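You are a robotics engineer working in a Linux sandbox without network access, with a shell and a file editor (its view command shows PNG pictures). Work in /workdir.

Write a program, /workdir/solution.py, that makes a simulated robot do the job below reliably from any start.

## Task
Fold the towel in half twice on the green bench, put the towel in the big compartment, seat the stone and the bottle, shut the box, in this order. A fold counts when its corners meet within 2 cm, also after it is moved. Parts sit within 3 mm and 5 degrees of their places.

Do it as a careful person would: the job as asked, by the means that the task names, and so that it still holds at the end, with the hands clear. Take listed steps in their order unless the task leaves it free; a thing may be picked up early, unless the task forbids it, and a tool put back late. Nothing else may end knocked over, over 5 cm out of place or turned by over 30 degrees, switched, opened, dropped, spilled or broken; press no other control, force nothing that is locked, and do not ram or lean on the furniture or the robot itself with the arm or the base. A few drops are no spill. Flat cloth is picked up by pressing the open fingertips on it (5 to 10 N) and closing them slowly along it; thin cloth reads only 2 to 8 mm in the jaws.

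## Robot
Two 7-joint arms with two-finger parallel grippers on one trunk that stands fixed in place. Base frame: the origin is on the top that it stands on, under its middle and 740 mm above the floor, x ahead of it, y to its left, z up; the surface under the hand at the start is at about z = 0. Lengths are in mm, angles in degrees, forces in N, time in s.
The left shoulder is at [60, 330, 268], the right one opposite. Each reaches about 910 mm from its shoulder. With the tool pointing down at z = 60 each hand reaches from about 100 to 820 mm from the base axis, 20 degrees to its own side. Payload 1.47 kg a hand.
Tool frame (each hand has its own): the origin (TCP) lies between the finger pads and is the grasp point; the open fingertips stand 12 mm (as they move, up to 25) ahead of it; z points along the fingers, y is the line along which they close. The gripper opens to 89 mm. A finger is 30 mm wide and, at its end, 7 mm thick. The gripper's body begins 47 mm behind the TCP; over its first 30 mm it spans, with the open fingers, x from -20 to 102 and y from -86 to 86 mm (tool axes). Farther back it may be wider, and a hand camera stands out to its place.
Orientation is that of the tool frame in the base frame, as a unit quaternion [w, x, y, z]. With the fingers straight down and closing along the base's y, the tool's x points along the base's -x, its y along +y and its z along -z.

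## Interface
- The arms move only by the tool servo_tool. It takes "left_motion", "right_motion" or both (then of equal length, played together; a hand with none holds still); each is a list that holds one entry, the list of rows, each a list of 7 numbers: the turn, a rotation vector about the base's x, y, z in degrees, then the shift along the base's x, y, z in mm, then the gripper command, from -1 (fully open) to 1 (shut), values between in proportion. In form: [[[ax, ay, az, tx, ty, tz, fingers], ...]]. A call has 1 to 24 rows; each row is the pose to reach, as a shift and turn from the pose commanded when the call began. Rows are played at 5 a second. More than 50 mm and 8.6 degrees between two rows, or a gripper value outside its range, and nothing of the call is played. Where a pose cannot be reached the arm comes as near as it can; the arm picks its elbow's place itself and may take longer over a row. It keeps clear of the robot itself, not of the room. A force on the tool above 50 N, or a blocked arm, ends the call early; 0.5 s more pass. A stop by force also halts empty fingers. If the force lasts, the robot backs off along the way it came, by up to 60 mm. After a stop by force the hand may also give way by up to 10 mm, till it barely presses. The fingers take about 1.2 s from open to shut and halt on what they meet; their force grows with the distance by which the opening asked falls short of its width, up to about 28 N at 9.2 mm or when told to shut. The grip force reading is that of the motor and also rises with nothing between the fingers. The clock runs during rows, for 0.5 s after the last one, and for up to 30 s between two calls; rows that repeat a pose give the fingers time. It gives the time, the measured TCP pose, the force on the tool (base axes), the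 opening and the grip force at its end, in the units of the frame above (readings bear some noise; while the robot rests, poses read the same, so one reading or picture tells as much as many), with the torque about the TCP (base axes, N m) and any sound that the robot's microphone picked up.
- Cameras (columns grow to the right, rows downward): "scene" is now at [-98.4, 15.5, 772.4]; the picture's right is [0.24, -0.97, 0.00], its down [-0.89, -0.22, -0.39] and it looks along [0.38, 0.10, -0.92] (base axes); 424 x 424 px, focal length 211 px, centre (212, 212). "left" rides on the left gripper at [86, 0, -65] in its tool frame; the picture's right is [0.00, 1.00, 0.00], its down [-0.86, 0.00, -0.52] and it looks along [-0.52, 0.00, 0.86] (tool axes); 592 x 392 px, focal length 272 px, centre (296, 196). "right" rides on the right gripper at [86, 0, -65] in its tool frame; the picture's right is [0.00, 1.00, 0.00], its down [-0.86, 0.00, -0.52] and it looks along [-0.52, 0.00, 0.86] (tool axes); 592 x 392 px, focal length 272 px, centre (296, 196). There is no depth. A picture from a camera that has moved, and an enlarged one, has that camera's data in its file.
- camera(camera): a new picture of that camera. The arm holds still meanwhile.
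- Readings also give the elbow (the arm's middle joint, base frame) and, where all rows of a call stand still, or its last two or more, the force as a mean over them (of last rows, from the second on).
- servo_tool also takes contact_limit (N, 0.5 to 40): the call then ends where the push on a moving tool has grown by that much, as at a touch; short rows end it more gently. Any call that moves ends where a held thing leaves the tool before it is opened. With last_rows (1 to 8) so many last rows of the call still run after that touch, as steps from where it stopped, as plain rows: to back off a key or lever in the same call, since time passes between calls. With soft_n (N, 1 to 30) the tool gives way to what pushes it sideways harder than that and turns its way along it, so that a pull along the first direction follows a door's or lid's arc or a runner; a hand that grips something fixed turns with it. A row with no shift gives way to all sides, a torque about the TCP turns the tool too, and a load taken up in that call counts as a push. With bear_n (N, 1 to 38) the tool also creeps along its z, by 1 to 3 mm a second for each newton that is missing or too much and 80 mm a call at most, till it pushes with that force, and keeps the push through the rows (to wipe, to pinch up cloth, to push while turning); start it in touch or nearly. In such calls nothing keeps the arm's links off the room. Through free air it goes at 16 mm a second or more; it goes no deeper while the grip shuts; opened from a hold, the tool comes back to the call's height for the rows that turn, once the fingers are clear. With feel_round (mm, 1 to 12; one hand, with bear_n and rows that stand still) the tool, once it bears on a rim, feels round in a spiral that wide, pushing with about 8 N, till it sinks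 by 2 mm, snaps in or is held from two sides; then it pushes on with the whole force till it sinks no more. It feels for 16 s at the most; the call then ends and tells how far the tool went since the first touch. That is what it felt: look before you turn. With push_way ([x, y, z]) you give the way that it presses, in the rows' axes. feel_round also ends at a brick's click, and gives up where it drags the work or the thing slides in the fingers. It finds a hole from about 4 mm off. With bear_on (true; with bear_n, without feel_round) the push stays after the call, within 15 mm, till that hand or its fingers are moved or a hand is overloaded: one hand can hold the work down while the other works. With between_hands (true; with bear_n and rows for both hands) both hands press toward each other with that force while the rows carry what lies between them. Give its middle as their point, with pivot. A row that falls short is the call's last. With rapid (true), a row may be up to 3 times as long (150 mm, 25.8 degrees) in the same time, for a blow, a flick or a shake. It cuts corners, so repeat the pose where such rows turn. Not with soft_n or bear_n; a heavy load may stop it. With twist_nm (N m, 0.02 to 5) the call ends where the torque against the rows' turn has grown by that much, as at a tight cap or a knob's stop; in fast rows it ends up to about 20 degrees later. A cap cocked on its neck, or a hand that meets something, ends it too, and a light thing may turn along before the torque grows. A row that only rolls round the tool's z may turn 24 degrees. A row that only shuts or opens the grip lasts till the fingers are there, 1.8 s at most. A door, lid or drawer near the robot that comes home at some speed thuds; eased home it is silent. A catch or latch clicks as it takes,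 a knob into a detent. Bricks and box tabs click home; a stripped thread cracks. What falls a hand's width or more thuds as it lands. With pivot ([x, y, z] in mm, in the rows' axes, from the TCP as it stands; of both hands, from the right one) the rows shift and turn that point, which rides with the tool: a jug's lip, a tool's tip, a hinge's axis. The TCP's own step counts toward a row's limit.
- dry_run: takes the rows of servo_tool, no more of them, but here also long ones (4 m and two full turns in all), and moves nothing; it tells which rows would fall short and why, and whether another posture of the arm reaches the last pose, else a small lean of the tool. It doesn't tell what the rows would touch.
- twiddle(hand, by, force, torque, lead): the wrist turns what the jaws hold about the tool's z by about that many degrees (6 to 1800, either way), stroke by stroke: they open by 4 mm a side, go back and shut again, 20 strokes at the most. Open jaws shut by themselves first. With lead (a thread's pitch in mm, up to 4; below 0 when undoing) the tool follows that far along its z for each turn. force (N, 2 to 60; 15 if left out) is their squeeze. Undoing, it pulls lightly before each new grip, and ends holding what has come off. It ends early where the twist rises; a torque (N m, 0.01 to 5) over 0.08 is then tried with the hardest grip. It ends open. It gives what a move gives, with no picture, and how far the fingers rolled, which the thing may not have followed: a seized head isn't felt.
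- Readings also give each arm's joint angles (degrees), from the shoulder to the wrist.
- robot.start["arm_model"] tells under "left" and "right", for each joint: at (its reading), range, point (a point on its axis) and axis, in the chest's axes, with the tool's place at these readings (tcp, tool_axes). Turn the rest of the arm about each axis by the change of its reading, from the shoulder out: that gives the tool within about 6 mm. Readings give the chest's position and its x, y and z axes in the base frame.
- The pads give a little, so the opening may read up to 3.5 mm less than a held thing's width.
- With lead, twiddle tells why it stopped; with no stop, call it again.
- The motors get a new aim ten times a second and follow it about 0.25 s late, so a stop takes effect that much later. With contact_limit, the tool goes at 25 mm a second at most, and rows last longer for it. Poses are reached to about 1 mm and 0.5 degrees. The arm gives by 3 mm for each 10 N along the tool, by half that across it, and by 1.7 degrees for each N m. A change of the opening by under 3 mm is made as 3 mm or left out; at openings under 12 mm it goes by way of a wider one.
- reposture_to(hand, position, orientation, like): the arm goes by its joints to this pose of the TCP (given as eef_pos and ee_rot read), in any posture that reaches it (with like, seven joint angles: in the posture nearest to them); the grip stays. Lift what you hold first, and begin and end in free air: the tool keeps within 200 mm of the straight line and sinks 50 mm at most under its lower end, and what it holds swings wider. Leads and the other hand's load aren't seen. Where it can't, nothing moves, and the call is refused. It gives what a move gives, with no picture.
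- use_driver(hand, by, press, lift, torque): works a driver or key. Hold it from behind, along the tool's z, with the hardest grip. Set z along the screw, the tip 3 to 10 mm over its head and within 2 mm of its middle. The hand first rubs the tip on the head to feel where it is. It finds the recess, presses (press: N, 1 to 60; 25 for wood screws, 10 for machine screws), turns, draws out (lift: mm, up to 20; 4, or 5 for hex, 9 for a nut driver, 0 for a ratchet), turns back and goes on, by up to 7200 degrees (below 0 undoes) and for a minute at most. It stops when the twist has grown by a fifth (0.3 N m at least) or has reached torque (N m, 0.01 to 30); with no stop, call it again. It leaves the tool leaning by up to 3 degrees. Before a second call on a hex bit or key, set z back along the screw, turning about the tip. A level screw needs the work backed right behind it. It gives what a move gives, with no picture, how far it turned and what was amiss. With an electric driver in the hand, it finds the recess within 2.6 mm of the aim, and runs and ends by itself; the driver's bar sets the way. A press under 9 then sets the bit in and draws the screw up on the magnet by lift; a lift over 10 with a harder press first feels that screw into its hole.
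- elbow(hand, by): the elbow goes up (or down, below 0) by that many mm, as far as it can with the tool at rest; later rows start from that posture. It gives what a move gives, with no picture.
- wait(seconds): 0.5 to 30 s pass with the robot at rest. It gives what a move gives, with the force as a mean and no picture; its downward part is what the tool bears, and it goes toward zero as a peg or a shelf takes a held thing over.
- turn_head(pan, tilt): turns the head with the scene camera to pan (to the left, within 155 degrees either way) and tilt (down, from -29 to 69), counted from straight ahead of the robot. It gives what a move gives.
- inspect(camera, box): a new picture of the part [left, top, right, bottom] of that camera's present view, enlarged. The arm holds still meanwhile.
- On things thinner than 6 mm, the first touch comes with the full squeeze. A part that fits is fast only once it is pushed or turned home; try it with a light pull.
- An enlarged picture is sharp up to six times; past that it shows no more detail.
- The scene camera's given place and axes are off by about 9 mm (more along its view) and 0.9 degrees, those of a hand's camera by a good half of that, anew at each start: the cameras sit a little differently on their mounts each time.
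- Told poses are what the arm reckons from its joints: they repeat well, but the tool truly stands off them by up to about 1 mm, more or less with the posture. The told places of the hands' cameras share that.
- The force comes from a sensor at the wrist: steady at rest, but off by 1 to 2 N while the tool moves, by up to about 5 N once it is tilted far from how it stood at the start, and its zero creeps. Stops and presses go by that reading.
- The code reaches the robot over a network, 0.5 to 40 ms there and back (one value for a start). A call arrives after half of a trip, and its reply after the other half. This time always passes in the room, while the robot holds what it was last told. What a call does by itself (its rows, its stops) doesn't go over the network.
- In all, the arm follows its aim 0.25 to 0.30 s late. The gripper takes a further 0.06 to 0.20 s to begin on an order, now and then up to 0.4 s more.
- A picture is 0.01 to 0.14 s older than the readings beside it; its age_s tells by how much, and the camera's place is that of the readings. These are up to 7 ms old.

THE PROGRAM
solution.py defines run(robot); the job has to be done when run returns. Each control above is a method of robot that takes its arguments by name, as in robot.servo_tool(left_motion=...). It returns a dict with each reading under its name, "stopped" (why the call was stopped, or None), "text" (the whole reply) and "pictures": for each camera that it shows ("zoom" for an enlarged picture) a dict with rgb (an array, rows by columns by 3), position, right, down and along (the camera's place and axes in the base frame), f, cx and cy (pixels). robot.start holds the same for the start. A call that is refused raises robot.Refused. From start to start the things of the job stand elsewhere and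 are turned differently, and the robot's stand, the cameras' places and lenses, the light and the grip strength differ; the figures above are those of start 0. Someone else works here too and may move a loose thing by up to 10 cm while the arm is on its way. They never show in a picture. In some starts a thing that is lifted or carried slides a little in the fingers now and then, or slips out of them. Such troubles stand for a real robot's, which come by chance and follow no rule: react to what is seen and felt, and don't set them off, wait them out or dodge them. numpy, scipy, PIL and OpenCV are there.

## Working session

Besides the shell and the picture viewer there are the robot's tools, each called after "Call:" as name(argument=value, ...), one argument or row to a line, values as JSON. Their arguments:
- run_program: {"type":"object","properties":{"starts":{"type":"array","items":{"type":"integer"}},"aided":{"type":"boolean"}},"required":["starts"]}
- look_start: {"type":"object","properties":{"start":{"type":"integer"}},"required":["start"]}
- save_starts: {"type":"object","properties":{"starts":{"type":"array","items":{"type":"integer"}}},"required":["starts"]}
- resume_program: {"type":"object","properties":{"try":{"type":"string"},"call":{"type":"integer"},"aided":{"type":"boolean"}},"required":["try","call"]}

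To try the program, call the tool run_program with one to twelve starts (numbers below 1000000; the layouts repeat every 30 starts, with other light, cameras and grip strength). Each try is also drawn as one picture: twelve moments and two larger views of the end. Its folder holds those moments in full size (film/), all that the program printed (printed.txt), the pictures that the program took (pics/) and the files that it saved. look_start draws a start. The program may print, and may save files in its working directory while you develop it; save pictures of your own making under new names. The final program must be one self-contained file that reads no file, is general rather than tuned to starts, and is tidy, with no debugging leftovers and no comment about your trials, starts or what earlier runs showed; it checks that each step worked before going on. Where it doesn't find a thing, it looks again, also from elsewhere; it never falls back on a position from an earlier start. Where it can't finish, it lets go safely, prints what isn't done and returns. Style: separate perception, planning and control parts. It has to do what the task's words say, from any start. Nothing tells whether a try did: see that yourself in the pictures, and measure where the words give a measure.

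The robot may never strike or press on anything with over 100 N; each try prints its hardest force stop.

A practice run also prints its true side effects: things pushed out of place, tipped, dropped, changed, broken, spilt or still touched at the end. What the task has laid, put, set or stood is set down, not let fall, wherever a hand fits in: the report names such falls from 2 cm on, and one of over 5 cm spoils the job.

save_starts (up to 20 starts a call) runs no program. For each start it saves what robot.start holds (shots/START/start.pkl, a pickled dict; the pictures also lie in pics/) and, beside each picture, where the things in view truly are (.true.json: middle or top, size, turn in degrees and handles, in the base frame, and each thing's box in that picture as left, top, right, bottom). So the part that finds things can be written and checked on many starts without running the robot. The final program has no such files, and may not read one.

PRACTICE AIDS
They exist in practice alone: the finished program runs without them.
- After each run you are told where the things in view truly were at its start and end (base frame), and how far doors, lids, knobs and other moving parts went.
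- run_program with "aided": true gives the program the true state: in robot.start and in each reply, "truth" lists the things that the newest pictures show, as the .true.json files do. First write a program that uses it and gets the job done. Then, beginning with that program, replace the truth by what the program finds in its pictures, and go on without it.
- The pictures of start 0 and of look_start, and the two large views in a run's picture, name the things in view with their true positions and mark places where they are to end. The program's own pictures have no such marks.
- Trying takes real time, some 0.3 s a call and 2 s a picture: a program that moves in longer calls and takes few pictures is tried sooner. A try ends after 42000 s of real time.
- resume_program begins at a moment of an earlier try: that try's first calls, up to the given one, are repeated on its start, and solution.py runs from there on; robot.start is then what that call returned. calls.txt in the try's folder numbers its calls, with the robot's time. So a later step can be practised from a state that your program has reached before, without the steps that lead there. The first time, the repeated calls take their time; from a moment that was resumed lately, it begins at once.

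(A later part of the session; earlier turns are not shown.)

```bash
cd /workdir && cat src/g_parts.py src/i_parts.py; grep -n "^def \|^class " src/e_arm.py; cat dev/rigid.py dev/build.py dev/ed.py dev/side.py
```

```text
# ======================================================================================
# Planning: looking, and moving the rigid things
# ======================================================================================

HOVER = {"stone": 90.0, "bottle": 90.0, "lid": 110.0}
FINGER_ROOM = 26.0


def looking_posture(hand, target, distance, room, joints, avoid=None):
    """The posture nearest to `joints` in which the hand's camera looks at `target`, well away from the point `avoid`."""
    yaws, pitches = np.array(list(itertools.product(range(0, 360, 15), (22, 36, 8, -10)))).T
    axes = tool_axes(yaws, pitches)
    cameras = target - axes @ (distance * unit([-0.34, 0, 0.94]))
    postures = upright_posture(hand, Pose(cameras - axes @ [86.0, 0, -65.0], axes))
    margins = np.minimum(posture_gap(hand, postures, room, resting_posture(other(hand))) - 15, posture_margin(hand, postures, room) - 4)
    costs = (np.abs(postures - joints) @ [1, 1, 0, 1, 0.5, 0.5, 0.4]) + 6 * np.abs(pitches - 22)
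    if avoid is not None:
        costs = costs + 15 * (0.45 * distance - norm(cameras - avoid)).clip(0)
    return postures[np.argmin(np.where(margins > 0, costs, np.inf))] if margins.max() > 0 else None


def grips_of(thing, seating):
    """The ways to hold a thing: poses of the tool in the thing's axes, the widths held and a cost for each."""
    if seating and (thing.floor > 0 or not thing.upright):
        ways = []
    elif not thing.upright:
        ways = [(yaw, pitch, 45 if yaw % 180 else 28) for yaw in range(0, 360, 90) for pitch in range(-60, 61, 15)]
    elif thing.name != "stone":
        pitches = (0, 14, -14, 28, -28, 42, -42)[:5 if seating else 7]
        ways = itertools.product(range(0, 360, 15), pitches, [30 if thing.name == "lid" else 28])
    elif seating:
        ways = itertools.product((0, 180), (0, 8, -8, 16, -16), [25])
    else:
        ways = [(yaw, pitch, 75 if yaw % 180 else 25) for yaw in range(0, 360, 90) for pitch in range(-42, 43, 7)]
    yaws, pitches, widths = np.array(list(ways), float).reshape(-1, 3).T
    lowest = 17.0 if thing.name == "lid" else 14.0 if seating else 6.0
    tips = (lowest + 14.0 * np.abs(np.sin(np.radians(pitches))))[:, None] * UP
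    axes = tool_axes(yaws, pitches)
    grips = Pose(tips - axes[..., 2] * tip_length(widths)[:, None], axes)
    if not thing.upright:
        body = np.outer(widths == 28, [1, 0, 0]) * (8 * axes[:, :1, 2] - 7)
        grips = lying(np.zeros(2), 0).inverse().then(grips.shifted(body))
    return grips, widths, np.abs(pitches) + 0.4 * (widths - 25)


def access(hand, tools, room, opening, hover):
    """How well the hand gets down to each of these poses; positive where it can."""
    opening = np.minimum(opening, FULL_OPENING)
    points = gripper_points(opening)
    margins = [np.minimum(3 * things_gap(tools, points, [*room.prisms.values(), *FEET]), 40.0),
               40 * (things_gap(tools, points, [disc((0, 0), 2000.0)]) - 1.5), -400 * (tools.axes[..., 2, 2] + 0.4)]
    return np.min(margins + [posture_margin(hand, upright_posture(hand, tools.shifted(lift * UP)), room, opening)
                             for lift in (0.0, hover)], axis=0)


def seat_poses(name, box):
    """The poses in which a thing sits in its place; round and even things have several."""
    yaws = np.arange(0, 360, 15 if name == "bottle" else 180)
    return box.pose.then(Pose(np.tile(SEATS[name], (len(yaws), 1)), turn(2, yaws)))


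@dataclass
class Carry:
    hand: str
    grip: Pose
    width: float
    goal: Pose
    worth: float


def best_goal(name, hand, grip, width, goals, goal_costs, room):
    """The carry to the best of `goals` for a thing that is held in a given way, or None."""
    setting = access(hand, goals.then(grip), room.without(name).with_open_box(), width + 8, HOVER[name])
    worth = np.where(setting > 0, 2 * np.minimum(setting, 15) - goal_costs, -np.inf)
    return Carry(hand, grip, width, goals[worth.argmax()], worth.max()) if setting.max() > 0 else None


def plan_carry(thing, goals, goal_costs, room, seating=False):
    """The best hand and grip to take a thing to one of `goals`, or None."""
    grips, widths, costs = grips_of(thing, seating)
    beneath = [name for name, prism in room.prisms.items() if name != "box" and prism.distance(thing.centre) < 0]
    best = None
    for hand in HANDS if len(widths) else ():
        taking = access(hand, thing.pose.then(grips), room.without(thing.name, *beneath).with_open_box(),
                        widths + FINGER_ROOM, HOVER[thing.name])
        merits = taking - costs
        for index in sorted(np.flatnonzero(taking > 0), key=lambda index: -merits[index])[:4500 // len(goals.point)]:
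            if best and best.worth >= merits[index] + 25 - np.min(goal_costs):
                break
            carry = best_goal(thing.name, hand, grips[index], widths[index], goals, goal_costs - merits[index], room)
            if carry and (best is None or carry.worth > best.worth):
                best = carry
    return best


def plan_seating(thing, box, room):
    return plan_carry(thing, seat_poses(thing.name, box), 0.0, room, seating=True)


def free_poses(thing, room, cost_of):
    """Batches of (poses, costs) of a thing on free parts of the bench, the cheapest first.

    `cost_of` judges the points that the thing would cover. A bottle on its side may also stay so, at the last.
    """
    big = thing.name == "lid"
    yaws, spots = thing.yaw + np.arange(0, 360, 15 if big else 45), room.bench.lattice(20 if big else 35)
    spots, yaws = np.tile(spots, (len(yaws), 1)), np.repeat(yaws, len(spots))
    outline = Thing(thing.name, standing((0, 0), 0)).prism.lattice(50)
    points = spots[:, None] + outline @ np.swapaxes(turn(2, yaws)[:, :2, :2], 1, 2)
    clearance = room.without(thing.name).clearance(points).min(1)
    free = np.flatnonzero(clearance > (12 if big else 35))
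    costs = np.full(len(spots), np.inf)
    costs[free] = cost_of(points[free]) - 0.3 * clearance[free].clip(max=40 if big else 80)
    order = np.argsort(costs)[:min(len(free), 1200 if thing.upright else 300)]
    for rest in [standing] + [lying] * (not thing.upright):
        for batch in np.array_split(order, len(order) // 150 + 1) if len(order) else ():
            yield rest(spots[batch], yaws[batch]), costs[batch]


def handy_poses(thing, box, room):
    """Free poses that both hands reach well, above all the one that is nearer to the box."""
    near, far = sorted((point[:2] for point in SHOULDER.values()), key=lambda point: norm(point - box.centre))

    def cost_of(points):
        spots = points.mean(1)
        excess = [np.abs(norm(spots - near) - 430) - 110, np.abs(norm(spots - far) - 460) - 140, 200 - spots[:, 0]]
        return 0.2 * np.clip(excess, 0, None).sum(0)

    return free_poses(thing, room, cost_of)


def plan_relay(thing, box, room):
    """A carry to a spot on the bench, if possible one from which a hand can take the thing to its seat."""
    fallback = None
    for goals, costs in handy_poses(thing, box, room):
        carry = plan_carry(thing, goals, costs, room)
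        if carry and plan_seating(Thing(thing.name, carry.goal), box, room):
            return carry
        fallback = fallback or carry
    return fallback


class Packer:
    """Handles the stone, the bottle and the lid."""

    def __init__(self, place):
        self.place, self.arms, self.eyes = place, place.arms, place.eyes
        self.hand = self.name = self.hold = self.width = self.first_fit = None

    @property
    def held(self):
        return Thing(self.name, self.arms.pose(self.hand).then(self.hold))

    @property
    def holding(self):
        return self.name is not None and -4.0 < self.arms.width(self.hand) - self.width < 3.0

    def _check_grip(self):
        if not self.holding:
            raise Trouble(f"the {self.name} is not in the fingers")

    def _approach(self, name, plan):
        """Takes a hand over a thing till a look from there bears out where it is. Returns the carry."""
        place = self.place
        for _ in range(4):
            before = place.things[name]
            carry = plan(before)
            if carry is None:
                raise Trouble(f"no hand gets at the {name}")
            place.rest(other(carry.hand))
            place.rise(carry.hand)
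            self.arms.grip({carry.hand: min(carry.width + FINGER_ROOM, FULL_OPENING)})
            place.travel(carry.hand, before.pose.then(carry.grip).shifted(HOVER[name] * UP))
            if before.floor > 0:
                return carry
            if not place.recognise(self.eyes.look(carry.hand), before):
                place.measure(name)
            elif norm(place.things[name].centre - before.centre) < 8 and (
                    abs(wrap(place.things[name].yaw - before.yaw)) < 8 or name == "bottle" and before.upright):
                if name == "bottle" and before.upright:
                    place.things[name].pose.axes = before.pose.axes
                return carry
        raise Trouble(f"the {name} is not seen clearly from above")

    def _take(self, name, plan):
        """Takes a thing as `plan(thing)` says and brings it over its goal, which is returned."""
        arms, carry = self.arms, self._approach(name, plan)
        hand, thing = carry.hand, self.place.things[name]
        arms.settle(hand, thing.pose.then(carry.grip).shifted(42.0 * UP))
        arms.shift(hand, -42.0 * UP, step=6.0, contact_limit=6.0)
        if arms.pose(hand).point[2] - thing.pose.then(carry.grip).point[2] > 8.0:
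            raise Trouble(f"the fingers met something beside the {name}")
        self.hand, self.name, self.width = hand, name, carry.width
        self.hold = carry.grip.inverse()
        arms.grip({hand: 0.0})
        self.hold.point[[0, 2]] = arms.pose(hand).inward(thing.pose.point)[[0, 2]]
        self._check_grip()
        self.first_fit = fit_held(self.eyes.look(hand), arms.pose(hand), self.held)
        arms.shift(hand, HOVER[name] * UP, step=20.0)
        self._check_grip()
        self.place.travel(hand, carry.goal.then(carry.grip).shifted(HOVER[name] * UP), self.held)
        return carry.goal

    def _look_at_hold(self):
        """Takes into account how the thing has slid in the fingers. Returns the picture."""
        self._check_grip()
        view, tool = self.eyes.look(self.hand), self.arms.pose(self.hand)
        slide = fit_held(view, tool, self.held, self.first_fit) - self.first_fit
        across_view = np.cross(slide[:3], unit(tool.inward(view.pose.point) - self.hold.point))
        if norm(across_view) > 0.7 or norm(slide[:3]) > 3.0 or norm(slide[3:]) > (0.6 if self.name == "lid" else 2.5):
            note("SLID", slide)
            self.hold = slid(self.hold, slide)
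        return view

    def _height_over(self, goal):
        self._check_grip()
        return self.held.pose.point[2] - goal.point[2]

    def _poise(self, goal, height):
        self.arms.settle(self.hand, goal.then(self.hold.inverse()).shifted(height * UP))

    def _lower(self, goal, beyond=6.0):
        """Brings the thing straight down towards `goal` till it touches."""
        self.arms.shift(self.hand, -(self._height_over(goal) + beyond) * UP, step=3.0, contact_limit=4.0)

    def _aim_at_pocket(self, goal):
        """Looks at the box from where the hand is. Returns the goal, moved as the box is seen to lie, or None."""
        known, view = self.place.things["box"], self._look_at_hold()
        box = known if self.name == "lid" else fit_pocket(view, known, self.held)
        if box is None:
            return None
        note("box again", box.centre - known.centre, box.yaw - known.yaw)
        self.place.things["box"] = box
        return box.pose.then(known.pose.inverse().then(goal))

    def _press_home(self, goal):
        """Feels for the seat if the thing bears on its rim, and presses it all the way down."""
        arms, hand = self.arms, self.hand
        rim = (HULLS["box"][:, 2].max() if self.name == "lid" else INSERT_TOP) - goal.point[2]
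        for pushes_left in (2, 1, 0):
            height = self._height_over(goal)
            note("high", height, arms.force(hand), self.held.pose.point - goal.point)
            if height < (1.0 if pushes_left else 2.5):
                return
            if height > rim + 2.5 or not pushes_left:
                raise Trouble(f"the {self.name} does not go into its place")
            way = {"feel_round": 4.0} if height > rim - 3.0 and pushes_left == 2 else {"soft_n": 1.5}
            arms.play({hand: [arms.aim[hand]] * 8}, bear_n=10.0, push_way=[0.0, 0.0, -1.0], **way)

    def _let_go(self):
        arms, hand, thing = self.arms, self.hand, self.held
        rest = standing if thing.upright or thing.name != "bottle" else lying
        self.place.things[self.name] = Thing(self.name, rest(thing.centre, thing.yaw, max(thing.floor, 0.0) * self.holding))
        self.name = None
        arms.grip({hand: min(arms.width(hand) + 9.0, FULL_OPENING)})
        arms.shift(hand, np.clip(190.0 - arms.aim[hand].point[2], 1.0, HOVER[thing.name]) * UP, step=30.0)

    def _set_down(self, goal):
        self._look_at_hold()
        self._poise(goal, 36.0)
        self._lower(goal, 15.0)
        self._let_go()

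    def free_hand(self):
        """After a mishap: sets down on a free spot what is still held, or else notes where it was lost."""
        place, arms, hand = self.place, self.arms, self.hand
        for _ in range(3):
            if not self.holding:
                break
            try:
                arms.shift(hand, max(HOVER[self.name] + 10 - self.held.floor, 1.0) * UP, step=20.0)
                grip = self.hold.inverse()
                carries = (best_goal(self.name, hand, grip, self.width, goals, costs, place.room)
                           for goals, costs in handy_poses(self.held, place.things["box"], place.room))
                goal = next((carry.goal for carry in carries if carry), place.things[self.name].pose)
                place.travel(hand, goal.then(grip).shifted(HOVER[self.name] * UP), self.held)
                self._set_down(goal)
            except Trouble:
                continue
        if self.holding:
            self._lower(standing(self.held.centre, 0.0))
        if self.name:
            self._let_go()

    def _sits(self, name):
        """Whether a look from above shows the thing in its seat."""
        box = self.place.things["box"]
        seat = Thing(name, seat_poses(name, box)[0])
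        view = self.place.look_at(at_height(box.centre, 40.0))
        if name == "lid":
            lid, support = fit_thing([view], "shut box", (*box.centre, box.yaw))
            return support > 0.8 and looks_right(view, Thing(name, lid.pose.at(seat.floor)))
        if self.place.recognise(view, box):
            seat = Thing(name, seat_poses(name, self.place.things["box"])[0])
        top = HULLS[name][HULLS[name][:, 2] == HULLS[name][:, 2].max()]
        shares = [share_of(view, "stone" if name == "stone" else "towel", seat.pose.outward(top * [part, part, 1])) for part in (0.3, 0.6)]
        return min(shares) > 0.7

    def put_aside(self, name, plan):
        """Moves a thing to the spot that `plan(thing)` finds for it."""
        try:
            self._set_down(self._take(name, plan))
        finally:
            self.free_hand()

    def seat(self, name):
        """One try at taking a thing from where it lies into its place in the box."""
        place = self.place

        def to_seat(thing):
            return plan_seating(thing, place.things["box"], place.room)

        for _ in range(3):
            if to_seat(place.measure(name)):
                break
            self.put_aside(name, lambda thing: plan_relay(thing, place.things["box"], place.room))
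        place.measure("box")
        try:
            goal = self._aim_at_pocket(self._take(name, to_seat))
            if goal is None:
                raise Trouble("the box is not where it was")
            self._poise(goal, 36.0)
            goal = self._aim_at_pocket(goal) or goal
            self._poise(goal, 20.0)
            self._lower(goal)
            self._press_home(goal)
            self._let_go()
        finally:
            self.free_hand()
        if not self._sits(name):
            raise Trouble(f"the {name} is not seen in its place")
27:def gripper_points(opening):
37:def arm_chain(hand, joints):
50:def arm_spheres(hand, joints):
55:def upright_posture(hand, pose):
82:def follow(hand, joints, poses):
98:def joint_slack(joints):
102:def arms_gap(joints):
109:def room_gap(hand, joints, walls):
123:def reach_slack(joints):
128:def things_gap(pose, local_points, prisms):
137:def straight(start, goal, step=45.0, count=None):
145:def stack(poses):
for n in ('fit_held','plan_relay','locate_roughly'): trace(globals(), n)
trace(Workplace, 'measure'); trace(Packer, '_approach'); trace(Packer, '_sits')
def run(robot):
    place = _S['place'] = Workplace(Spy(robot))
    try:
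        t = [t for t in robot.start['truth'] if t['name'] == 'towel'][0]
        place.towel = type('T', (), dict(prism=bounding_rect(np.array(t['corners']), 30.)))
        place.survey(); note('bench', place.bench, place.wall, place.eyes.mounts['scene'], brief(list(place.things.values())))
        packer = _S['packer'] = Packer(place)
        for name in ('stone', 'bottle', 'lid'):
            for k in range(12):
                try: packer.seat(name); break
                except Trouble: pass
            else: raise Trouble('gave up')
        print('DONE', _S.get('troubles'))
    except Exception: note(traceback.format_exc()); print(traceback.format_exc()[-150:], _S.get('troubles'))
import glob,sys
src=''.join(open(f).read() for f in sorted(glob.glob('/workdir/src/[a-z]_*.py')))
open('/workdir/dev/lib.py','w').write(src)
if len(sys.argv)>1:
    extra='' if sys.argv[1]=='final' else ''.join('\n\n'+open(f).read() for f in sys.argv[1:])
    open('/workdir/solution.py','w').write(src+extra)
def sub(path, old, new):
    path='/workdir/src/'+path if '/' not in path else path
    s=open(path).read(); assert s.count(old)==1, (path, old[:60], s.count(old)); open(path,'w').write(s.replace(old,new))
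def between(path, start, end, new):
    path='/workdir/src/'+path if '/' not in path else path
    s=open(path).read(); assert s.count(start)==1,(path,start,s.count(start)); i=s.index(start); j=s.index(end,i+1) if end else len(s)
    open(path,'w').write(s[:i]+new+s[j:])
def side_cam(place, hand, target, az, busy, dist=300.):
    """Puts a hand's camera low, looking at target along heading az (about)."""
    best = None
    for d, p, da in itertools.product((dist, dist + 60, dist - 50), (40, 30, 20), (0, 15, -15, 30, -30, 50, -50)):
        axes = tool_axes(az + da, p); look = axes @ np.array([-0.52, 0, 0.86])
        pose = Pose(target - d * look - axes @ [86., 0, -65.], axes); q = upright_posture(hand, pose)
        if np.isnan(q).any(): continue
        m = min(posture_gap(hand, q, place.room.without('towel'), busy) - 5, posture_margin(hand, q, place.room), arms_gap({hand: q, other(hand): busy}) - 40)
        c = abs(da) + (40 - p) * 2 + abs(d - dist) / 5
        if m > 0 and (best is None or c < best[0]): best = c, q
    if best: place.go(hand, best[1]); place.eyes.look(hand)
    return best and best[0]
def zoom(place, hand, target, r=60., tag=''):
    v = place.eyes.last[hand]; p = v.project(target); k = r / v.pixel_size(target)
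    snap(place, hand, [int(x) for x in (max(p[0] - k, 0), max(p[1] - .75 * k, 0), p[0] + k, p[1] + .75 * k)], tag)
def smooth(place, jaw, frame, V):
    """Anchor finger at frame, the other one sweeps ahead."""
    arms, hand = place.arms, jaw.hand; w0, w1, h = V.get('w0', 14.), V.get('w1', 88.), V.get('sh', 2.5)
    def P(w, z): return jaw.pose(np.r_[placed(frame, w / 2 + 3.5), z, np.degrees(np.arctan2(h, w + 7))], w)
    arms.grip({hand: w0}); arms.move({hand: P(w0, 60.)}); arms.move({hand: P(w0, 22.)}, settle=1); arms.move({hand: P(w0, 7.)}, step=6., contact_limit=5.)
    ws = np.r_[[w0] * 3, np.linspace(w0, w1, 11)[1:], w1]
    arms.play({hand: [P(w, 7.) for w in ws]}, {hand: ws}, bear_n=V.get('sF', 5.))
    arms.move({hand: P(w1, 110.)}, step=20.)
```

```bash
cd /workdir && sed -i 's/may_slip/lenient/g' src/*.py dev/e10.py dev/side.py && cat > /tmp/e1.py <<'EOF'
import sys; sys.path.insert(0,'/workdir/dev')
from ed import *
sub('a_head.py','''def turn(axis, angle):''','''def moved(frame, origin, goals):
    """Where a frame gets to if it goes along with one that moves from `origin` to `goals`."""
    return placed(goals, *Rect(origin[:2], origin[2], (0, 0)).inward(frame), frame[2] - origin[2])


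def turn(axis, angle):''')
sub('h_control.py','''        With `lenient` the hands go on when something leaves their fingers.''','''        With `lenient` the hands go on when something leaves their fingers or they fall a little short.''')
sub('h_control.py','''            fell_short = "out of reach" in self.reply["text"]
            slipped = re.search(r"row (\\d+).*left the tool", stopped)
            first = min(first + max(int(slipped[1]), 1), part.stop) if slipped else part.stop
''','''            slipped = re.search(r"row (\\d+).*left the tool", stopped)
            first = min(first + max(int(slipped[1]), 1), part.stop) if slipped else part.stop
            fell_short = "out of reach" in self.reply["text"] and not (
                lenient and all(norm(self.pose(hand).point - paths[hand][first - 1].point) < 15 for hand in paths))
''')
between('h_control.py','    def enlarge(self, centre, radius):','class Workplace','''    def enlarge(self, name, points):
        """A new picture of that part of a camera's last view in which these points lie."""
        whole = self.last[name]
        pixels, size = whole.project(points), np.array(whole.rgb.shape[1::-1])
        sides = size * min((np.ptp(pixels, axis=0) / size).max(), 1.0)
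        first = ((pixels.min(0) + pixels.max(0) - sides) / 2).clip(0, size - sides)
        box = [int(value) for value in (*first, *(first + sides))]
        return self._view(name, self.arms.robot.inspect(camera=name, box=box)["pictures"]["zoom"])


''')
between('h_control.py','    def look_at(self, target','    def _note(self','''    def _aim_camera(self, target, distance, avoid=None):
        """Points a hand's camera at a target from well away from the point `avoid`. Returns the hand, or None."""
        for hand in sorted(HANDS * 2, key=lambda hand: abs(norm(target - SHOULDER[hand]) - 480)):
            joints = looking_posture(hand, target, distance, self.room, self.arms.joints(hand), avoid)
            if joints is not None:
                self.rest(other(hand))
                self.rise(hand)
                with contextlib.suppress(Trouble):
                    self.go(hand, joints)
                    self.arms.open(hand)
                    return hand
        self.rest(*HANDS)
        return None

    def look_at(self, target, distance=340.0, avoid=None):
        hand = self._aim_camera(target, distance, avoid)
        return self.eyes.look(hand) if hand else self.eyes.enlarge("scene", target + drum(200, 0, 40))

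    def scan(self, points, distance):
        """Three enlarged pictures of some points from a row of places, and then one of all that is round them."""
        arms, target = self.arms, (points.min(0) + points.max(0)) / 2
        hand = self._aim_camera(target, distance) or self._aim_camera(target, 400.0)
        if hand is None:
            raise Trouble("no hand gets a look at the towel")
        whole, start = self.eyes.look(hand), arms.aim[hand]
        shifts = np.linspace(-0.38, 0.38, 11)[:, None] * distance * start.axes[:, 1]
        ends = []
        for way in (shifts[5::-1], shifts[5:]):
            postures = follow(hand, arms.joints(hand), [start.shifted(shift) for shift in way])
            gaps = posture_gap(hand, postures, self.room, arms.joints(other(hand)))
            ends.append(way[np.cumprod(np.minimum(posture_margin(hand, postures, self.room), gaps - 10)[1:] > 0).sum()])
        views = []
        for shift in np.linspace(*ends, 3)[[0, 2, 1]]:
            arms.move({hand: start.shifted(shift)}, settle=2, lenient=True)
            views.append(self.eyes.enlarge(hand, points - shift))
        return views + [whole]

''')
sub('h_control.py','''[self.eyes.enlarge(self.bench.outward((along, 0.0)), 330.0) for along in (-290.0, 0.0, 290.0)]''','''[self.eyes.enlarge("scene", at_height(self.bench.outward((along, 0.0)), 0.0) + drum(330, 0, 40))
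                            for along in (-290.0, 0.0, 290.0)]''')
between('h_control.py','    def find_towel(self','    def _learn_mount','''    def find_towel(self, near=None):
        """Looks at the towel till nearly all of its outline has been seen against the bench, and then scans it."""
        if near is None:
            self.rest(*HANDS)
            near = Towel([self.eyes.look("scene")], self.bench).prism.centre
        views = []
        for _ in range(3):
            views.append(self.look_at(at_height(near, 0.0), 500.0, views[-1].pose.point if views else None))
            self.towel = Towel(views, self.bench)
            if (~self.towel.free).sum() < 60:
                break
            near = (self.towel.prism.centre + self.towel.outline[~self.towel.free].mean(0)) / 2
        self._note(views, [name for name in SEATS if name not in self.things])
        rim = self.towel.outline + 25 * unit(self.towel.outline - self.towel.prism.centre)
        distance = np.clip(1.15 * norm(np.array(self.towel.prism.size)), 360.0, 500.0)
        self.towel = Towel(self.scan(at_height(rim, 5.0), distance) + views * (len(views) > 1), self.bench)
        return self.towel

''')
sub('g_strokes.py','''    def onward(self, stroke, stance, carry, joints, span, loose):
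        """The best course for jaws that start from these postures, pass the states `carry` and then keep a span, or None."""''','''    def onward(self, stroke, stance, carry, joints, span, loose, dread=1.0):
        """The best course for jaws that start from these postures, pass the states `carry` and then keep a span, or None.

        `dread` weighs the cost of having loose things in the way.
        """''')
sub('g_strokes.py','costs += self.IN_THE_WAY[name] *','costs += dread * self.IN_THE_WAY[name] *')
EOF
python3 /tmp/e1.py; sed -n 80,97p src/e_arm.py; grep -n "enlarge" src/*.py; grep -h "bitten" runs/07*/log.txt runs/080*/log.txt | head -40; grep -h -B1 -A12 "kind='stow'" runs/07*/log.txt | head -40
```

```text
def follow(hand, joints, poses):
    """The postures that the arm goes through along rows: it moves its joints as little as it can."""
    joints, postures = np.array(joints, float), []
    for pose in poses:
        for _ in range(3):
            origins, frames, tool = arm_chain(hand, joints)
            axes = np.array([frames[index][:, 2 - index % 2] for index in range(7)])
            jacobian = np.vstack([np.cross(axes, tool.point - origins).T / 1000, axes.T])
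            error = np.r_[(pose.point - tool.point) / 1000, np.radians(turn_vector(pose.axes @ tool.axes.T))]
            step = jacobian.T @ np.linalg.solve(jacobian @ jacobian.T + 1e-5 * np.eye(6), error)
            joints = joints + np.degrees(step.clip(-0.3, 0.3))
        reached = norm(arm_chain(hand, joints)[2].point - pose.point) < 3.0
        postures.append(joints if reached else joints * np.nan)
    return np.array(postures)


src/h_control.py:134:    def enlarge(self, name, points):
src/h_control.py:230:        return self.eyes.look(hand) if hand else self.eyes.enlarge("scene", target + drum(200, 0, 40))
src/h_control.py:233:        """Three enlarged pictures of some points from a row of places, and then one of all that is round them."""
src/h_control.py:248:            views.append(self.eyes.enlarge(hand, points - shift))
src/h_control.py:264:        views = overview = [self.eyes.enlarge("scene", at_height(self.bench.outward((along, 0.0)), 0.0) + drum(330, 0, 40))
[90 179s] bitten [(2.4, 27.8)]
[113 258s] bitten [(2.4, 28.0), (5.5, 3.9)]
[136 337s] bitten [(3.3, 28.3), (2.4, 27.4)]
[160 443s] bitten [(4.0, 7.8), (2.4, 27.7)]
[189 515s] bitten [(2.4, 27.6), (2.4, 27.5)]
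[213 574s] bitten [(3.3, 28.1), (2.4, 28.1)]
[237 630s] bitten [(2.4, 27.6), (2.4, 27.8)]
[261 687s] bitten [(2.4, 27.7), (9.9, 25.2)]
[285 759s] bitten [(2.9, 28.2), (2.4, 27.8)]
[309 821s] bitten [(2.4, 26.1), (2.9, 27.8)]
[44 109s] bitten [(2.3, 21.7)]
[90 229s] bitten [(3.1, 2.7), (2.3, 21.6)]
[141 340s] bitten [(2.3, 22.4), (2.3, 21.7)]
[168 433s] bitten [(3.1, 6.5), (2.9, 21.8)]
[194 504s] bitten [(2.3, 21.8), (2.3, 21.6)]
[228 564s] bitten [(11.2, 18.7)]
[250 610s] bitten [(11.7, 19.2), (3.6, 21.9)]
[272 663s] bitten [(11.2, 21.8), (3.6, 22.1)]
[298 725s] bitten [(11.7, 17.3), (3.6, 22.0)]
[322 780s] bitten [(11.2, 21.4), (9.9, 20.7)]
[90 179s] bitten [(3.6, 22.8)]
[111 234s] bitten [(6.4, 6.0)]
[128 285s] bitten [(3.2, 22.5)]
[148 330s] bitten [(3.6, 6.0)]
[166 375s] bitten [(6.8, 2.0)]
[189 436s] bitten [(3.6, 5.8), (8.4, 16.8)]
[239 534s] bitten [(2.8, 7.1)]
[265 599s] bitten [(2.4, 23.1), (2.8, 20.6)]
[291 665s] bitten [(2.8, 9.8), (3.2, 22.9)]
[316 723s] bitten [(2.4, 21.2), (3.2, 23.1)]
[69 142s] bitten [(2.9, 6.4)]
[111 245s] bitten [(2.9, 3.8), (2.9, 6.7)]
[142 310s] bitten [(3.6, 2.7)]
[183 392s] bitten [(4.3, 24.9), (10.8, 20.9)]
[206 461s] bitten [(3.2, 24.8)]
[226 506s] bitten [(4.3, 25.1)]
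[247 559s] bitten [(3.2, 2.6)]
[270 616s] bitten [(3.2, 8.4)]
[290 670s] bitten [(6.5, 19.5), (2.9, 6.9)]
[315 733s] bitten [(2.9, 4.8), (7.9, 16.8)]
```

```bash
cd /workdir && cat > src/j_folder.py <<'EOF'


class Folder:
    """Handles the towel. `stroke` is the last one that laid it down, at the frame `station`."""

    def __init__(self, place, packer):
        self.place, self.arms, self.eyes, self.packer = place, place.arms, place.eyes, packer
        self.planner = StrokePlanner(place.room, place.things["box"])
        self.stance = self.state = self.stroke = self.station = self.middle = None
        self.failed_bites, self.shifts_made = [], 0

    @property
    def hands(self):
        return [jaw.hand for jaw in self.stance]

    @property
    def joints(self):
        return {hand: self.arms.joints(hand) for hand in self.hands}

    @property
    def span(self):
        return norm(self.state[0, :2] - self.state[-1, :2])

    @property
    def holding(self):
        return [self.arms.opening[hand] < 1 and self.arms.width(hand) > 0.8 for hand in self.hands]

    @property
    def loose(self):
        return {name: thing.prism for name, thing in self.place.things.items() if name in SEATS}

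    def _check_grip(self):
        if not all(self.holding):
            raise Trouble("the towel is not in the fingers")

    def _see(self, hand):
        return Towel([self.eyes.look(hand)], self.place.bench)

    def _play(self, states, openings=None, **options):
        openings = [self.arms.opening[self.hands[0]]] * len(states) if openings is None else openings
        paths = {jaw.hand: [jaw.pose(state[index], max(opening, 3.0)) for state, opening in zip(states, openings)]
                 for index, jaw in enumerate(self.stance)}
        touched = self.arms.play(paths, dict.fromkeys(paths, openings), lenient=True, **options)
        self.state = states[-1].copy()
        return touched

    def _glide(self, states, step, settle=0, **options):
        return self._play([*glide([self.state, *states], step), *[states[-1]] * settle], **options)

    def _at_height(self, height):
        return np.c_[self.state[:, :3], np.full(len(self.state), height), self.state[:, 4]]

    def _choose(self, holds):
        """The best course for one of the holds, with the loose things taken out of its way."""
        place = self.place
        covered = [name for name, prism in self.loose.items() if place.towel.depth_inside(prism.centre) > 0]
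        spots = self.failed_bites + [self.loose[name].centre for name in covered] * 3
        holds = [replace(hold, cost=hold.cost + 25 * sum(norm(bite[:2] - spot) < 35 for bite in hold.bites for spot in spots))
                 for hold in holds]
        for course in self.planner.courses(holds, place.towel, self.loose, self.shifts_made):
            approach = plan_approach(course, place.room.without(*SEATS))
            if approach:
                for name in SEATS:
                    if name not in covered:
                        self._clear(name, course)
                return course, approach
        raise Trouble("the hands do not get at the towel")

    def _clear(self, name, course):
        place = self.place
        berth = BERTH[name] if course.stroke.kind in ("spread", "halve") else BERTH[name] / 4
        for _ in range(6):
            if name not in place.things or course.sweeps(place.towel, place.things[name].prism.lattice(15)).min() > berth:
                return
            with contextlib.suppress(Trouble):
                place.measure(name)
                self.packer.put_aside(name, lambda thing: plan_parking(thing, course, place.towel, place.room))

    def _touch(self, frames, rub):
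        """Brings the fingertips down on the cloth. Returns the force and the moment on the first hand just before."""
        self._glide([rub.state(frames, rub.first, 44.0)], 20.0, settle=3)
        idle = self.arms.load(self.hands[0])
        self._glide([rub.state(frames, rub.first)], 6.0, contact_limit=6.0)
        tips = [self.arms.pose(jaw.hand).point - jaw.pose(state, rub.first).point for jaw, state in zip(self.stance, self.state)]
        if np.max(tips, axis=0)[2] > 14:
            raise Trouble("the fingers met something under the towel")
        return idle

    def _level(self, frames, rub, idle):
        """Tilts a jaw till both of its fingers press. Returns the rub with that tilt."""
        for _ in range(4):
            self._play([rub.state(frames, rub.first, 2.0)] * 4, bear_n=rub.force)
            force, moment = self.arms.load(self.hands[0]) - idle
            moment = moment + np.cross(tip_length(rub.first) * UP, force)
            on_heel = moment[:2] @ left_of(direction(frames[0, 2])) / max(force[2], 2.0) / (rub.first / 2 + 3.5)
            note("level", rub.trim, on_heel, force[2])
            if abs(on_heel) < 0.4:
                break
            rub = replace(rub, trim=rub.trim - np.degrees(0.6 * np.clip(on_heel, -1.2, 1.2) / (rub.first + 7)))
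        return rub

    def _rub(self, frames, rub):
        self._play([rub.state(frames, opening) for opening in rub.openings], rub.openings, bear_n=rub.force)

    def _take_hold(self, course, approach):
        arms, place, rub, frames = self.arms, self.place, BITES[course.stroke.kind], course.carry[0][:, :3]
        place.rest(other(approach[0][0]))
        place.rise(approach[0][0])
        arms.grip({hand: rub.first for hand, _ in approach})
        for hand, joints in approach:
            place.go(hand, joints)
        self.stance, self.state = course.stance, course.carry[0] + [0, 0, 0, 75.0, 0]
        arms.move({jaw.hand: jaw.pose(state, rub.first) for jaw, state in zip(self.stance, self.state)}, step=20.0)
        idle = self._touch(frames, rub)
        if not place.towel.is_seen_by(self.eyes.look(self.hands[0])):
            raise Trouble("the towel is not where it was")
        if course.stroke is not SHIFT:
            self._rub(frames, self._level(frames, rub, idle) if course.stroke.kind in ("flip", "stow") else rub)
            self._play([self.state] * 3)
            note("bitten", [(arms.width(hand), arms.reply[hand + "_gripper_force"]) for hand in self.hands])
            self._check_grip()
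            if max(map(arms.width, self.hands)) > 20:
                raise Trouble("the fingers hold more than cloth")

    def _slide(self, course):
        """Slides the towel over the bench."""
        start = course.carry[0][0, :3]
        self._play([self._at_height(2.0)] * 3, bear_n=6.0)
        self._glide(course.lay, 12.0, settle=1, bear_n=6.0)
        self.middle = moved(np.r_[self.place.towel.prism.centre, 0.0], start, course.station)[:2]
        self.station = self.stroke and moved(self.station, start, course.station)
        self.shifts_made += 1

    def _stretch(self, most):
        """Draws the jaws apart till the edge is taut. Returns their span, or 0 if it stays slack."""
        start, room = self.state, self.planner.room
        spans = np.arange(most, self.span, -12.0)
        span = next((span for span in spans if way_margin(self.stance, self.joints, [start, widened(start, span)], room) > 0), None)
        if span is None or not self._glide([widened(start, span)], 1.8, contact_limit=3.0):
            return 0.0
        tips = [self.arms.pose(hand).outward([0, 0, tip_length(3.0)])[:2] for hand in self.hands]
        self.state = widened(start, norm(tips[0] - tips[1]) - 2.0)
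        self.arms.move({jaw.hand: jaw.pose(state) for jaw, state in zip(self.stance, self.state)}, lenient=True)
        return norm(tips[0] - tips[1])

    def _release(self, opening, drift):
        """Opens the jaws while they go ahead by the part `drift` of the opening, and lifts them off."""
        openings = np.linspace(0, opening, 7)[1:]
        self._play([np.c_[placed(self.state, drift * width), self.state[:, 3:]] for width in openings], openings)
        self._glide([self._at_height(70.0)], 15.0)

    def _spread(self, course):
        """Draws the hanging towel out over the bench, at a station that suits the span that it is held by."""
        widths = sorted(SPANS, key=lambda width: abs(width - self.span)) if self.span and all(self.holding) else ()
        for width, length in itertools.product(widths, (325.0, 240.0)):
            onward = self.planner.onward(spreading(width, course.stroke.side, length), self.stance, [self.state], self.joints,
                                         min(self.span, width + 28), self.loose, dread=12.0)
            if onward:
                course = onward
                self._glide(course.carry[1:], 32.0, settle=2)
                break
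        else:
            self._glide([course.carry[-1]], 32.0)
        self._glide([widened(state, self.span) for state in course.lay], 20.0, settle=1)
        self._check_grip()
        self._release(56.0, -0.5)
        return course.stroke, course.station

    def _halve(self, course):
        """Lays the lower half on the bench and, if its corners lie flat, the held edge on its edge."""
        station, hanging = course.station, self.state
        for _ in range(2):
            self._glide([widened(state, self.span) for state in course.lay[:-1]], 24.0, settle=1)
            self._check_grip()
            left, right = (self._see(hand).corner_near(tips[:2], tips[2], 75.0) for hand, tips in zip(self.hands, HALVE.tips(station)))
            note("resting", [corner and (corner.point, round(corner.merit, 2)) for corner in (left, right)])
            if left and right and norm(right.point - left.point) > TOWEL_SIDE - 22:
                station = np.r_[(left.point + right.point) / 2, station[2] + wrap(heading(left_of(right.point - left.point)) - station[2])]
                tw("aim", station)
                along, height = HALVE.way[-1]
                self._glide([widened(HALVE.state(station, *key), self.span) for key in ((along + 15, height + 28), (along, height))], 14.0, settle=1)
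                self._check_grip()
                self._release(60.0, -0.5)
                return HALVE, station
            self._glide([hanging], 32.0, settle=2)
        return self._spread(course)

    def _flip(self, course):
        """Lays the held end on the other one, so that the crease is where it should be, and wipes it flat."""
        stroke, hand = course.stroke, self.hands[0]
        self._check_grip()
        tips = self._see(hand).square_corner(*stroke.tips(course.station))
        station = placed(np.r_[tips[:2], course.station[2]], -stroke.length)
        note("flip shift", station - course.station); tw("aim", placed(station, stroke.length))
        along, height = stroke.way[-1]
        for _ in range(3):
            self._glide([stroke.state(station, along - 15, height + 28), stroke.state(station, along, height)], 14.0, settle=1)
            self._check_grip()
            excess = -self._see(hand).edge_ahead(placed(station, stroke.length, *stroke.offsets), 40.0) - FLIPPED_LENGTH
            note("LANDED", excess, along)
            if abs(excess) < 2.0:
                break
            along += 2 * np.clip(excess, -10, 10)
        self._release(50.0, 0.0)
        for inside in (110.0, 75.0):
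            self.eyes.look(hand); tw("wipe", placed(station, stroke.length))
            frames = stroke.state(station, stroke.length - inside, 0.0)[:, :3]
            self._glide([WIPE.state(frames, WIPE.first, 70.0)], 30.0)
            self._play([self.state], [WIPE.first])
            self._touch(frames, WIPE)
            self._rub(frames, WIPE)
            self._glide([self._at_height(70.0)], 20.0)
        return stroke, station

    def _stow(self, course):
        self._glide(course.lay, 20.0, settle=1)
        self._check_grip()
        self._release(30.0, 0.0)
        return STOW, course.station

    def _lay(self, course):
        """Lays the hanging towel down. Returns the stroke that was made and the frame at which it was."""
        taut_span = self._stretch(FULL_SPAN + 19) if self.span and all(self.holding) else 0.0
        note("span", taut_span)
        if course.stroke is HALVE and taut_span > FULL_SPAN - 11:
            return self._halve(course)
        return {"flip": self._flip, "stow": self._stow}.get(course.stroke.kind, self._spread)(course)

    def let_go(self):
        """Opens the fingers close over whatever is under them and takes the hands up."""
        arms = self.arms
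        if not self.stance:
            return
        for hand in itertools.compress(self.hands, self.holding):
            if arms.aim[hand].point[2] > 60:
                with contextlib.suppress(Trouble):
                    arms.move({hand: arms.aim[hand].at(50.0)}, step=10.0, lenient=True, contact_limit=6.0)
        hands, self.stance = self.hands, None
        if min(arms.opening[hand] for hand in hands) < 30:
            arms.grip(dict.fromkeys(hands, 56.0), rows=4)
        middle = np.mean([arms.aim[hand].point for hand in hands], axis=0)
        with contextlib.suppress(Trouble):
            arms.move({hand: arms.aim[hand].shifted(max(100 - middle[2], 1.0) * UP) for hand in hands}, step=20.0, lenient=True)
            arms.move({hand: arms.aim[hand].shifted(25 * UP + 20 * unit(arms.aim[hand].point - middle)) for hand in hands}, lenient=True)

    def find_holds(self):
        """Looks at the towel. Returns the holds that take it further: to the next fold if the last one is good."""
        near, self.middle = self.middle, None
        towel = self.place.find_towel(near)
        holds = folded_holds(towel, self.stroke, self.station) if self.stroke and self.stroke.kind in ("halve", "flip") else []
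        return holds or unfolding_holds(towel, self.stroke.tips(self.station) if self.stroke else [])

    def make(self, holds):
        """Makes the stroke of the best of these holds, or slides the towel to where it can be made."""
        course, approach = self._choose(holds)
        note("COURSE", course.stroke, course.stance, course.cost, course.carry[0][:, :3].round().tolist(), course.station)
        self.failed_bites += list(course.carry[0][:, :2])
        try:
            self._take_hold(course, approach)
            if course.stroke is SHIFT:
                self._slide(course)
            else:
                self._glide(course.carry[1:], 32.0, settle=2)
                self.stroke, self.station = self._lay(course)
                self.middle, self.shifts_made = self.stroke.middle(self.station), 0
            self.failed_bites = []
        finally:
            self.let_go()
EOF
python3 - <<'EOF'
import sys; sys.path.insert(0,'/workdir/dev')
from ed import *
sub('h_control.py','''    def _rows(self''','''    def load(self, hand):
        """The force on the tool and the moment about its origin, in N and N mm."""
        return np.array([self.reply[f"{hand}_wrist_force"], self.reply[f"{hand}_moment"]], float) * [[1], [1000]]

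    def _rows(self''')
sub('g_strokes.py','HALF_SIDE = TOWEL_SIDE / 2\n','HALF_SIDE = TOWEL_SIDE / 2\nFLIPPED_LENGTH = HALF_SIDE + 6.5\n')
EOF
cat > dev/cloth.py <<'EOF'
def KK(): return np.array(_S['truth']['towel']['own_corners'], float)
def tw(tag, frame=None):
    t = _S['truth'].get('towel')
    if t:
        K = KK(); D = np.sort(norm((K[:, None] - K)[..., :2])[np.triu_indices(4, 1)]).round().astype(int).tolist()
        L = K if frame is None else np.c_[Rect(frame[:2], frame[2], (0, 0)).inward(K), K[:, 2]]
        note('TOWEL', tag, 'open', t['lies_open'], 'top', t['top_z'], L.round().astype(int).tolist(), 'dist', D)
        return D
def keep(place, stroke=None, station=None, **more):
    pickle.dump(dict(bench=vars(place.bench), wall=place.wall, things={n: vars(t.pose) for n, t in place.things.items()}, mounts=place.eyes.mounts, stroke=stroke and (vars(stroke), station), **more), open(f"s{_S['calls']:03d}.pkl", 'wb'))
trace(globals(), 'plan_parking'); trace(Folder, '_choose')
_view0 = Eyes._view
def _view1(s, *a): v = _view0(s, *a); v.call = _S['calls']; return v
Eyes._view = _view1
def closeups(place, folder):
    for tips in folder.stroke.tips(folder.station):
        K = KK(); p = K[norm(K[:, :2] - tips[:2]).argmin()]
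        try:
            views = place.scan(at_height(placed(np.r_[p[:2], tips[2]], 35.)[:2], 0.) + drum(70, 0, 20), 250.); note('CLOSEUP', folder.stroke.kind, [v.call for v in views], tips.tolist())
        except Trouble: pass
def run(robot):
    place = _S['place'] = Workplace(Spy(robot)); hist = []
    try:
        place.survey(); note('bench', place.bench, place.wall, brief(list(place.things.values())))
        packer = _S['packer'] = Packer(place); folder = Folder(place, packer); fresh = False
        for k in range(STROKES + 1):
            try:
                holds = folder.find_holds(); stroke, station = folder.stroke, folder.station
                keep(place, stroke, station, views=[v.call for v in place.towel.views])
                D = tw('seen ' + (stroke.kind if stroke else ''), stroke and (placed(station, stroke.length) if stroke.kind == 'flip' else station))
                if stroke and stroke.kind != 'spread':
                    d = D[1] if stroke.kind == 'halve' else D[5]
                    if fresh: hist.append(d); d < 70 and closeups(place, folder)
                    if d > (18 if stroke.kind == 'halve' else 24): holds = unfolding_holds(place.towel, stroke.tips(station))
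                fresh = False
                if k == STROKES or time.time() - _S['t0'] > LIMIT: break
                folder.make(holds); fresh = not folder.shifts_made; hist.append('shift' if folder.shifts_made else folder.stroke.kind + (f'{folder.stroke.span:.0f}' if folder.stroke.kind == 'spread' else ''))
                if folder.stroke is STOW:
                    station = folder.station; place.look_at(at_height(station[:2], 20.), 300.); hist.append(tw('stowed', station)[5]); keep(place, STOW, station); closeups(place, folder); break
            except Trouble as e: hist.append(str(e)[:30])
        print('DONE', *hist)
    except Exception: note(traceback.format_exc()); print(traceback.format_exc()[-300:], hist)
STROKES, LIMIT = 8, 2400
EOF
python3 dev/build.py dev/tail.py dev/cloth.py && python3 dev/chk.py u; cat dev/fake.py | head -30; cat dev/st3.py
```

```text
unused ['BOX_FLOOR', 'run', 'stack', 'sys']
from truth import *
def room_of(s):
    th=things_of(s); b=rect_of(th['green bench']); u=left_of(direction(b.yaw)); u=u*np.sign(u[0])
    things={n:Thing(n,standing(th[k]['centre'],th[k]['yaw'])) for n,k in NAMES.items() if k in th}
    return Room(b,[(b.centre+u*325,-u)] if b.centre[0]>235 else [(b.centre-u*325,u)],{n:t.prism for n,t in things.items()}),things
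from views import *
def prep(v,px,ch):
    L=np.log(v.rgb@np.float32(ch)+8)
    d=cv2.GaussianBlur(L,(0,0),0.7/px)-cv2.GaussianBlur(L,(0,0),2.5/px)
    return d/np.sqrt(cv2.GaussianBlur(d*d,(0,0),2/px)+1e-6)
for r,ns in (('0',(43,48)),('5',(44,49)),('5',(42,47))):
    vs=[load(f'/workdir/runs/092_start{r}/v{n:03d}.pkl') for n in ns]
    c=np.array(vs[0].truth['towel']['centre']); k=np.array(vs[0].truth['towel']['own_corners'][3]); b=vs[1].pose.point-vs[0].pose.point; print(r,b,vs[0].pose.point,vs[0].d['mount'],vs[0].middle,vs[1].middle,vs[0].focal,vs[1].focal)
    gs=[prep(v,v.pixel_size(c),[1,.6,0]) for v in vs]; u=unit((c-k)[:2])
    for p in [k[:2]+45*u, k[:2]+70*u,k[:2]+55*left_of(u),k[:2]-55*left_of(u)]+[c[:2]+130*direction(a) for a in range(0,360,60)]:
        g=Grid(p,20,0.25); A,B=[g.show(v,x,0.) for v,x in zip(vs,gs)]
        R=cv2.matchTemplate(B,A[12:-12,12:-12],cv2.TM_CCOEFF_NORMED); w=(R-0.7*R.max()).clip(0); d=(np.array(ndimage.center_of_mass(w))[::-1]-12)*.25
        print(p-c[:2], 'z',round(-d@unit(b[:2])*vs[0].pose.point[2]/norm(b),2),'across',round(d@left_of(unit(b[:2])),2),'r',round(R.max(),2))
```

```bash
cd /workdir/dev && cat > p2.py <<'EOF'
from views import *
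import time, lib, re
from seen import top
lib.note=lambda *a:None
def state(r,n):
    st=pickle.load(open(f'/workdir/runs/{r}/s{n:03d}.pkl','rb')); b=Rect(**st['bench']); th={k:Thing(k,Pose(**p)) for k,p in st['things'].items()}
    pt,nr=st['wall']; room=Room(b,[(pt+20*nr,nr)],{k:t.prism for k,t in th.items()})
    s=st['stroke'] and (Stroke(**st['stroke'][0]),st['stroke'][1])
    return st,room,th,s
def name(c): return f"{c.stroke.kind}{c.stroke.span:.0f}:{c.cost:.0f} "+','.join(f'{j.hand[0]}{j.side:+d}/{j.lean:.0f}' for j in c.stance)
def hmap(T,c,half=200,cell=1.25,top=24):
    g=Grid(c,half,cell); h=T.relief.at(g.points)[::-1]
    return np.ascontiguousarray(cv2.applyColorMap((np.sqrt(np.clip((h+1)/top,0,1))*255).astype(np.uint8),cv2.COLORMAP_TURBO)[...,::-1])
if __name__=='__main__':
  ims=[]
  for s,ns in ((0,(41,46)),(1,(38,43)),(2,(46,51)),(5,(42,47))):
    r=f'092_start{s}'; n=int(os.path.basename(glob.glob(f'/workdir/runs/{r}/s*.pkl')[0])[1:4]); st,room,th,_=state(r,n)
    vs=[load(f'/workdir/runs/{r}/v{k:03d}.pkl') for k in ns]; t=time.time()
    T=Towel(vs,room.bench); T.relief; t1=time.time(); holds=unfolding_holds(T,[]); t2=time.time()
    pl=StrokePlanner(room,th['box']); loose={k:v.prism for k,v in th.items() if k!='box'}
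    it=pl.courses(holds,T,loose,0); c=next(it); t3=time.time()
    print(s,len(holds),f'{t1-t:.1f} {t2-t1:.1f} {t3-t2:.1f}',name(c),[name(x) for x in itertools.islice(it,4)],[(h.stroke.span,round(h.cost)) for h in sorted(holds,key=lambda h:h.cost)[:5]])
    im,P=top(vs[0],T.prism.centre,200); hm=hmap(T,T.prism.centre)
    for i in (im,hm):
        for b in c.carry[0]: cv2.line(i,P(placed(b,-20)[:2]),P(placed(b,20)[:2]),(255,255,255),2)
        for k in vs[0].truth['towel']['own_corners']: cv2.circle(i,P(k),2,(255,255,0),-1)
    ims+=[im,hm]
  save(ims,4)
EOF
python3 p2.py
```

```text
0 91 0.8 0.1 49.7 shift0:73 r-1/0 ['shift0:74 r+1/0', 'shift0:75 l-1/0', 'shift0:76 l+1/0', 'shift0:77 r-1/0'] [(200.0, 58), (0.0, 100), (0.0, 100), (88.0, 101), (88.0, 102)]
1 90 0.8 0.1 48.0 shift0:77 l-1/0 ['shift0:79 l+1/0', 'shift0:81 l-1/0', 'shift0:81 l-1/0', 'shift0:81 l+1/0'] [(200.0, 63), (88.0, 100), (0.0, 101), (0.0, 101), (88.0, 102)]
2 96 0.9 0.1 25.0 shift0:100 l-1/0 ['shift0:100 l+1/0', 'shift0:104 l-1/0', 'shift0:104 l+1/0', 'shift0:104 l+1/0'] [(200.0, 86), (200.0, 107), (88.0, 107), (88.0, 107), (0.0, 113)]
5 94 0.8 0.1 47.1 shift0:74 r-1/0 ['shift0:74 r+1/0', 'shift0:74 l+1/0', 'shift0:78 l-1/0', 'shift0:79 r-1/0'] [(200.0, 60), (88.0, 100), (88.0, 100), (0.0, 101), (0.0, 101)]
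```

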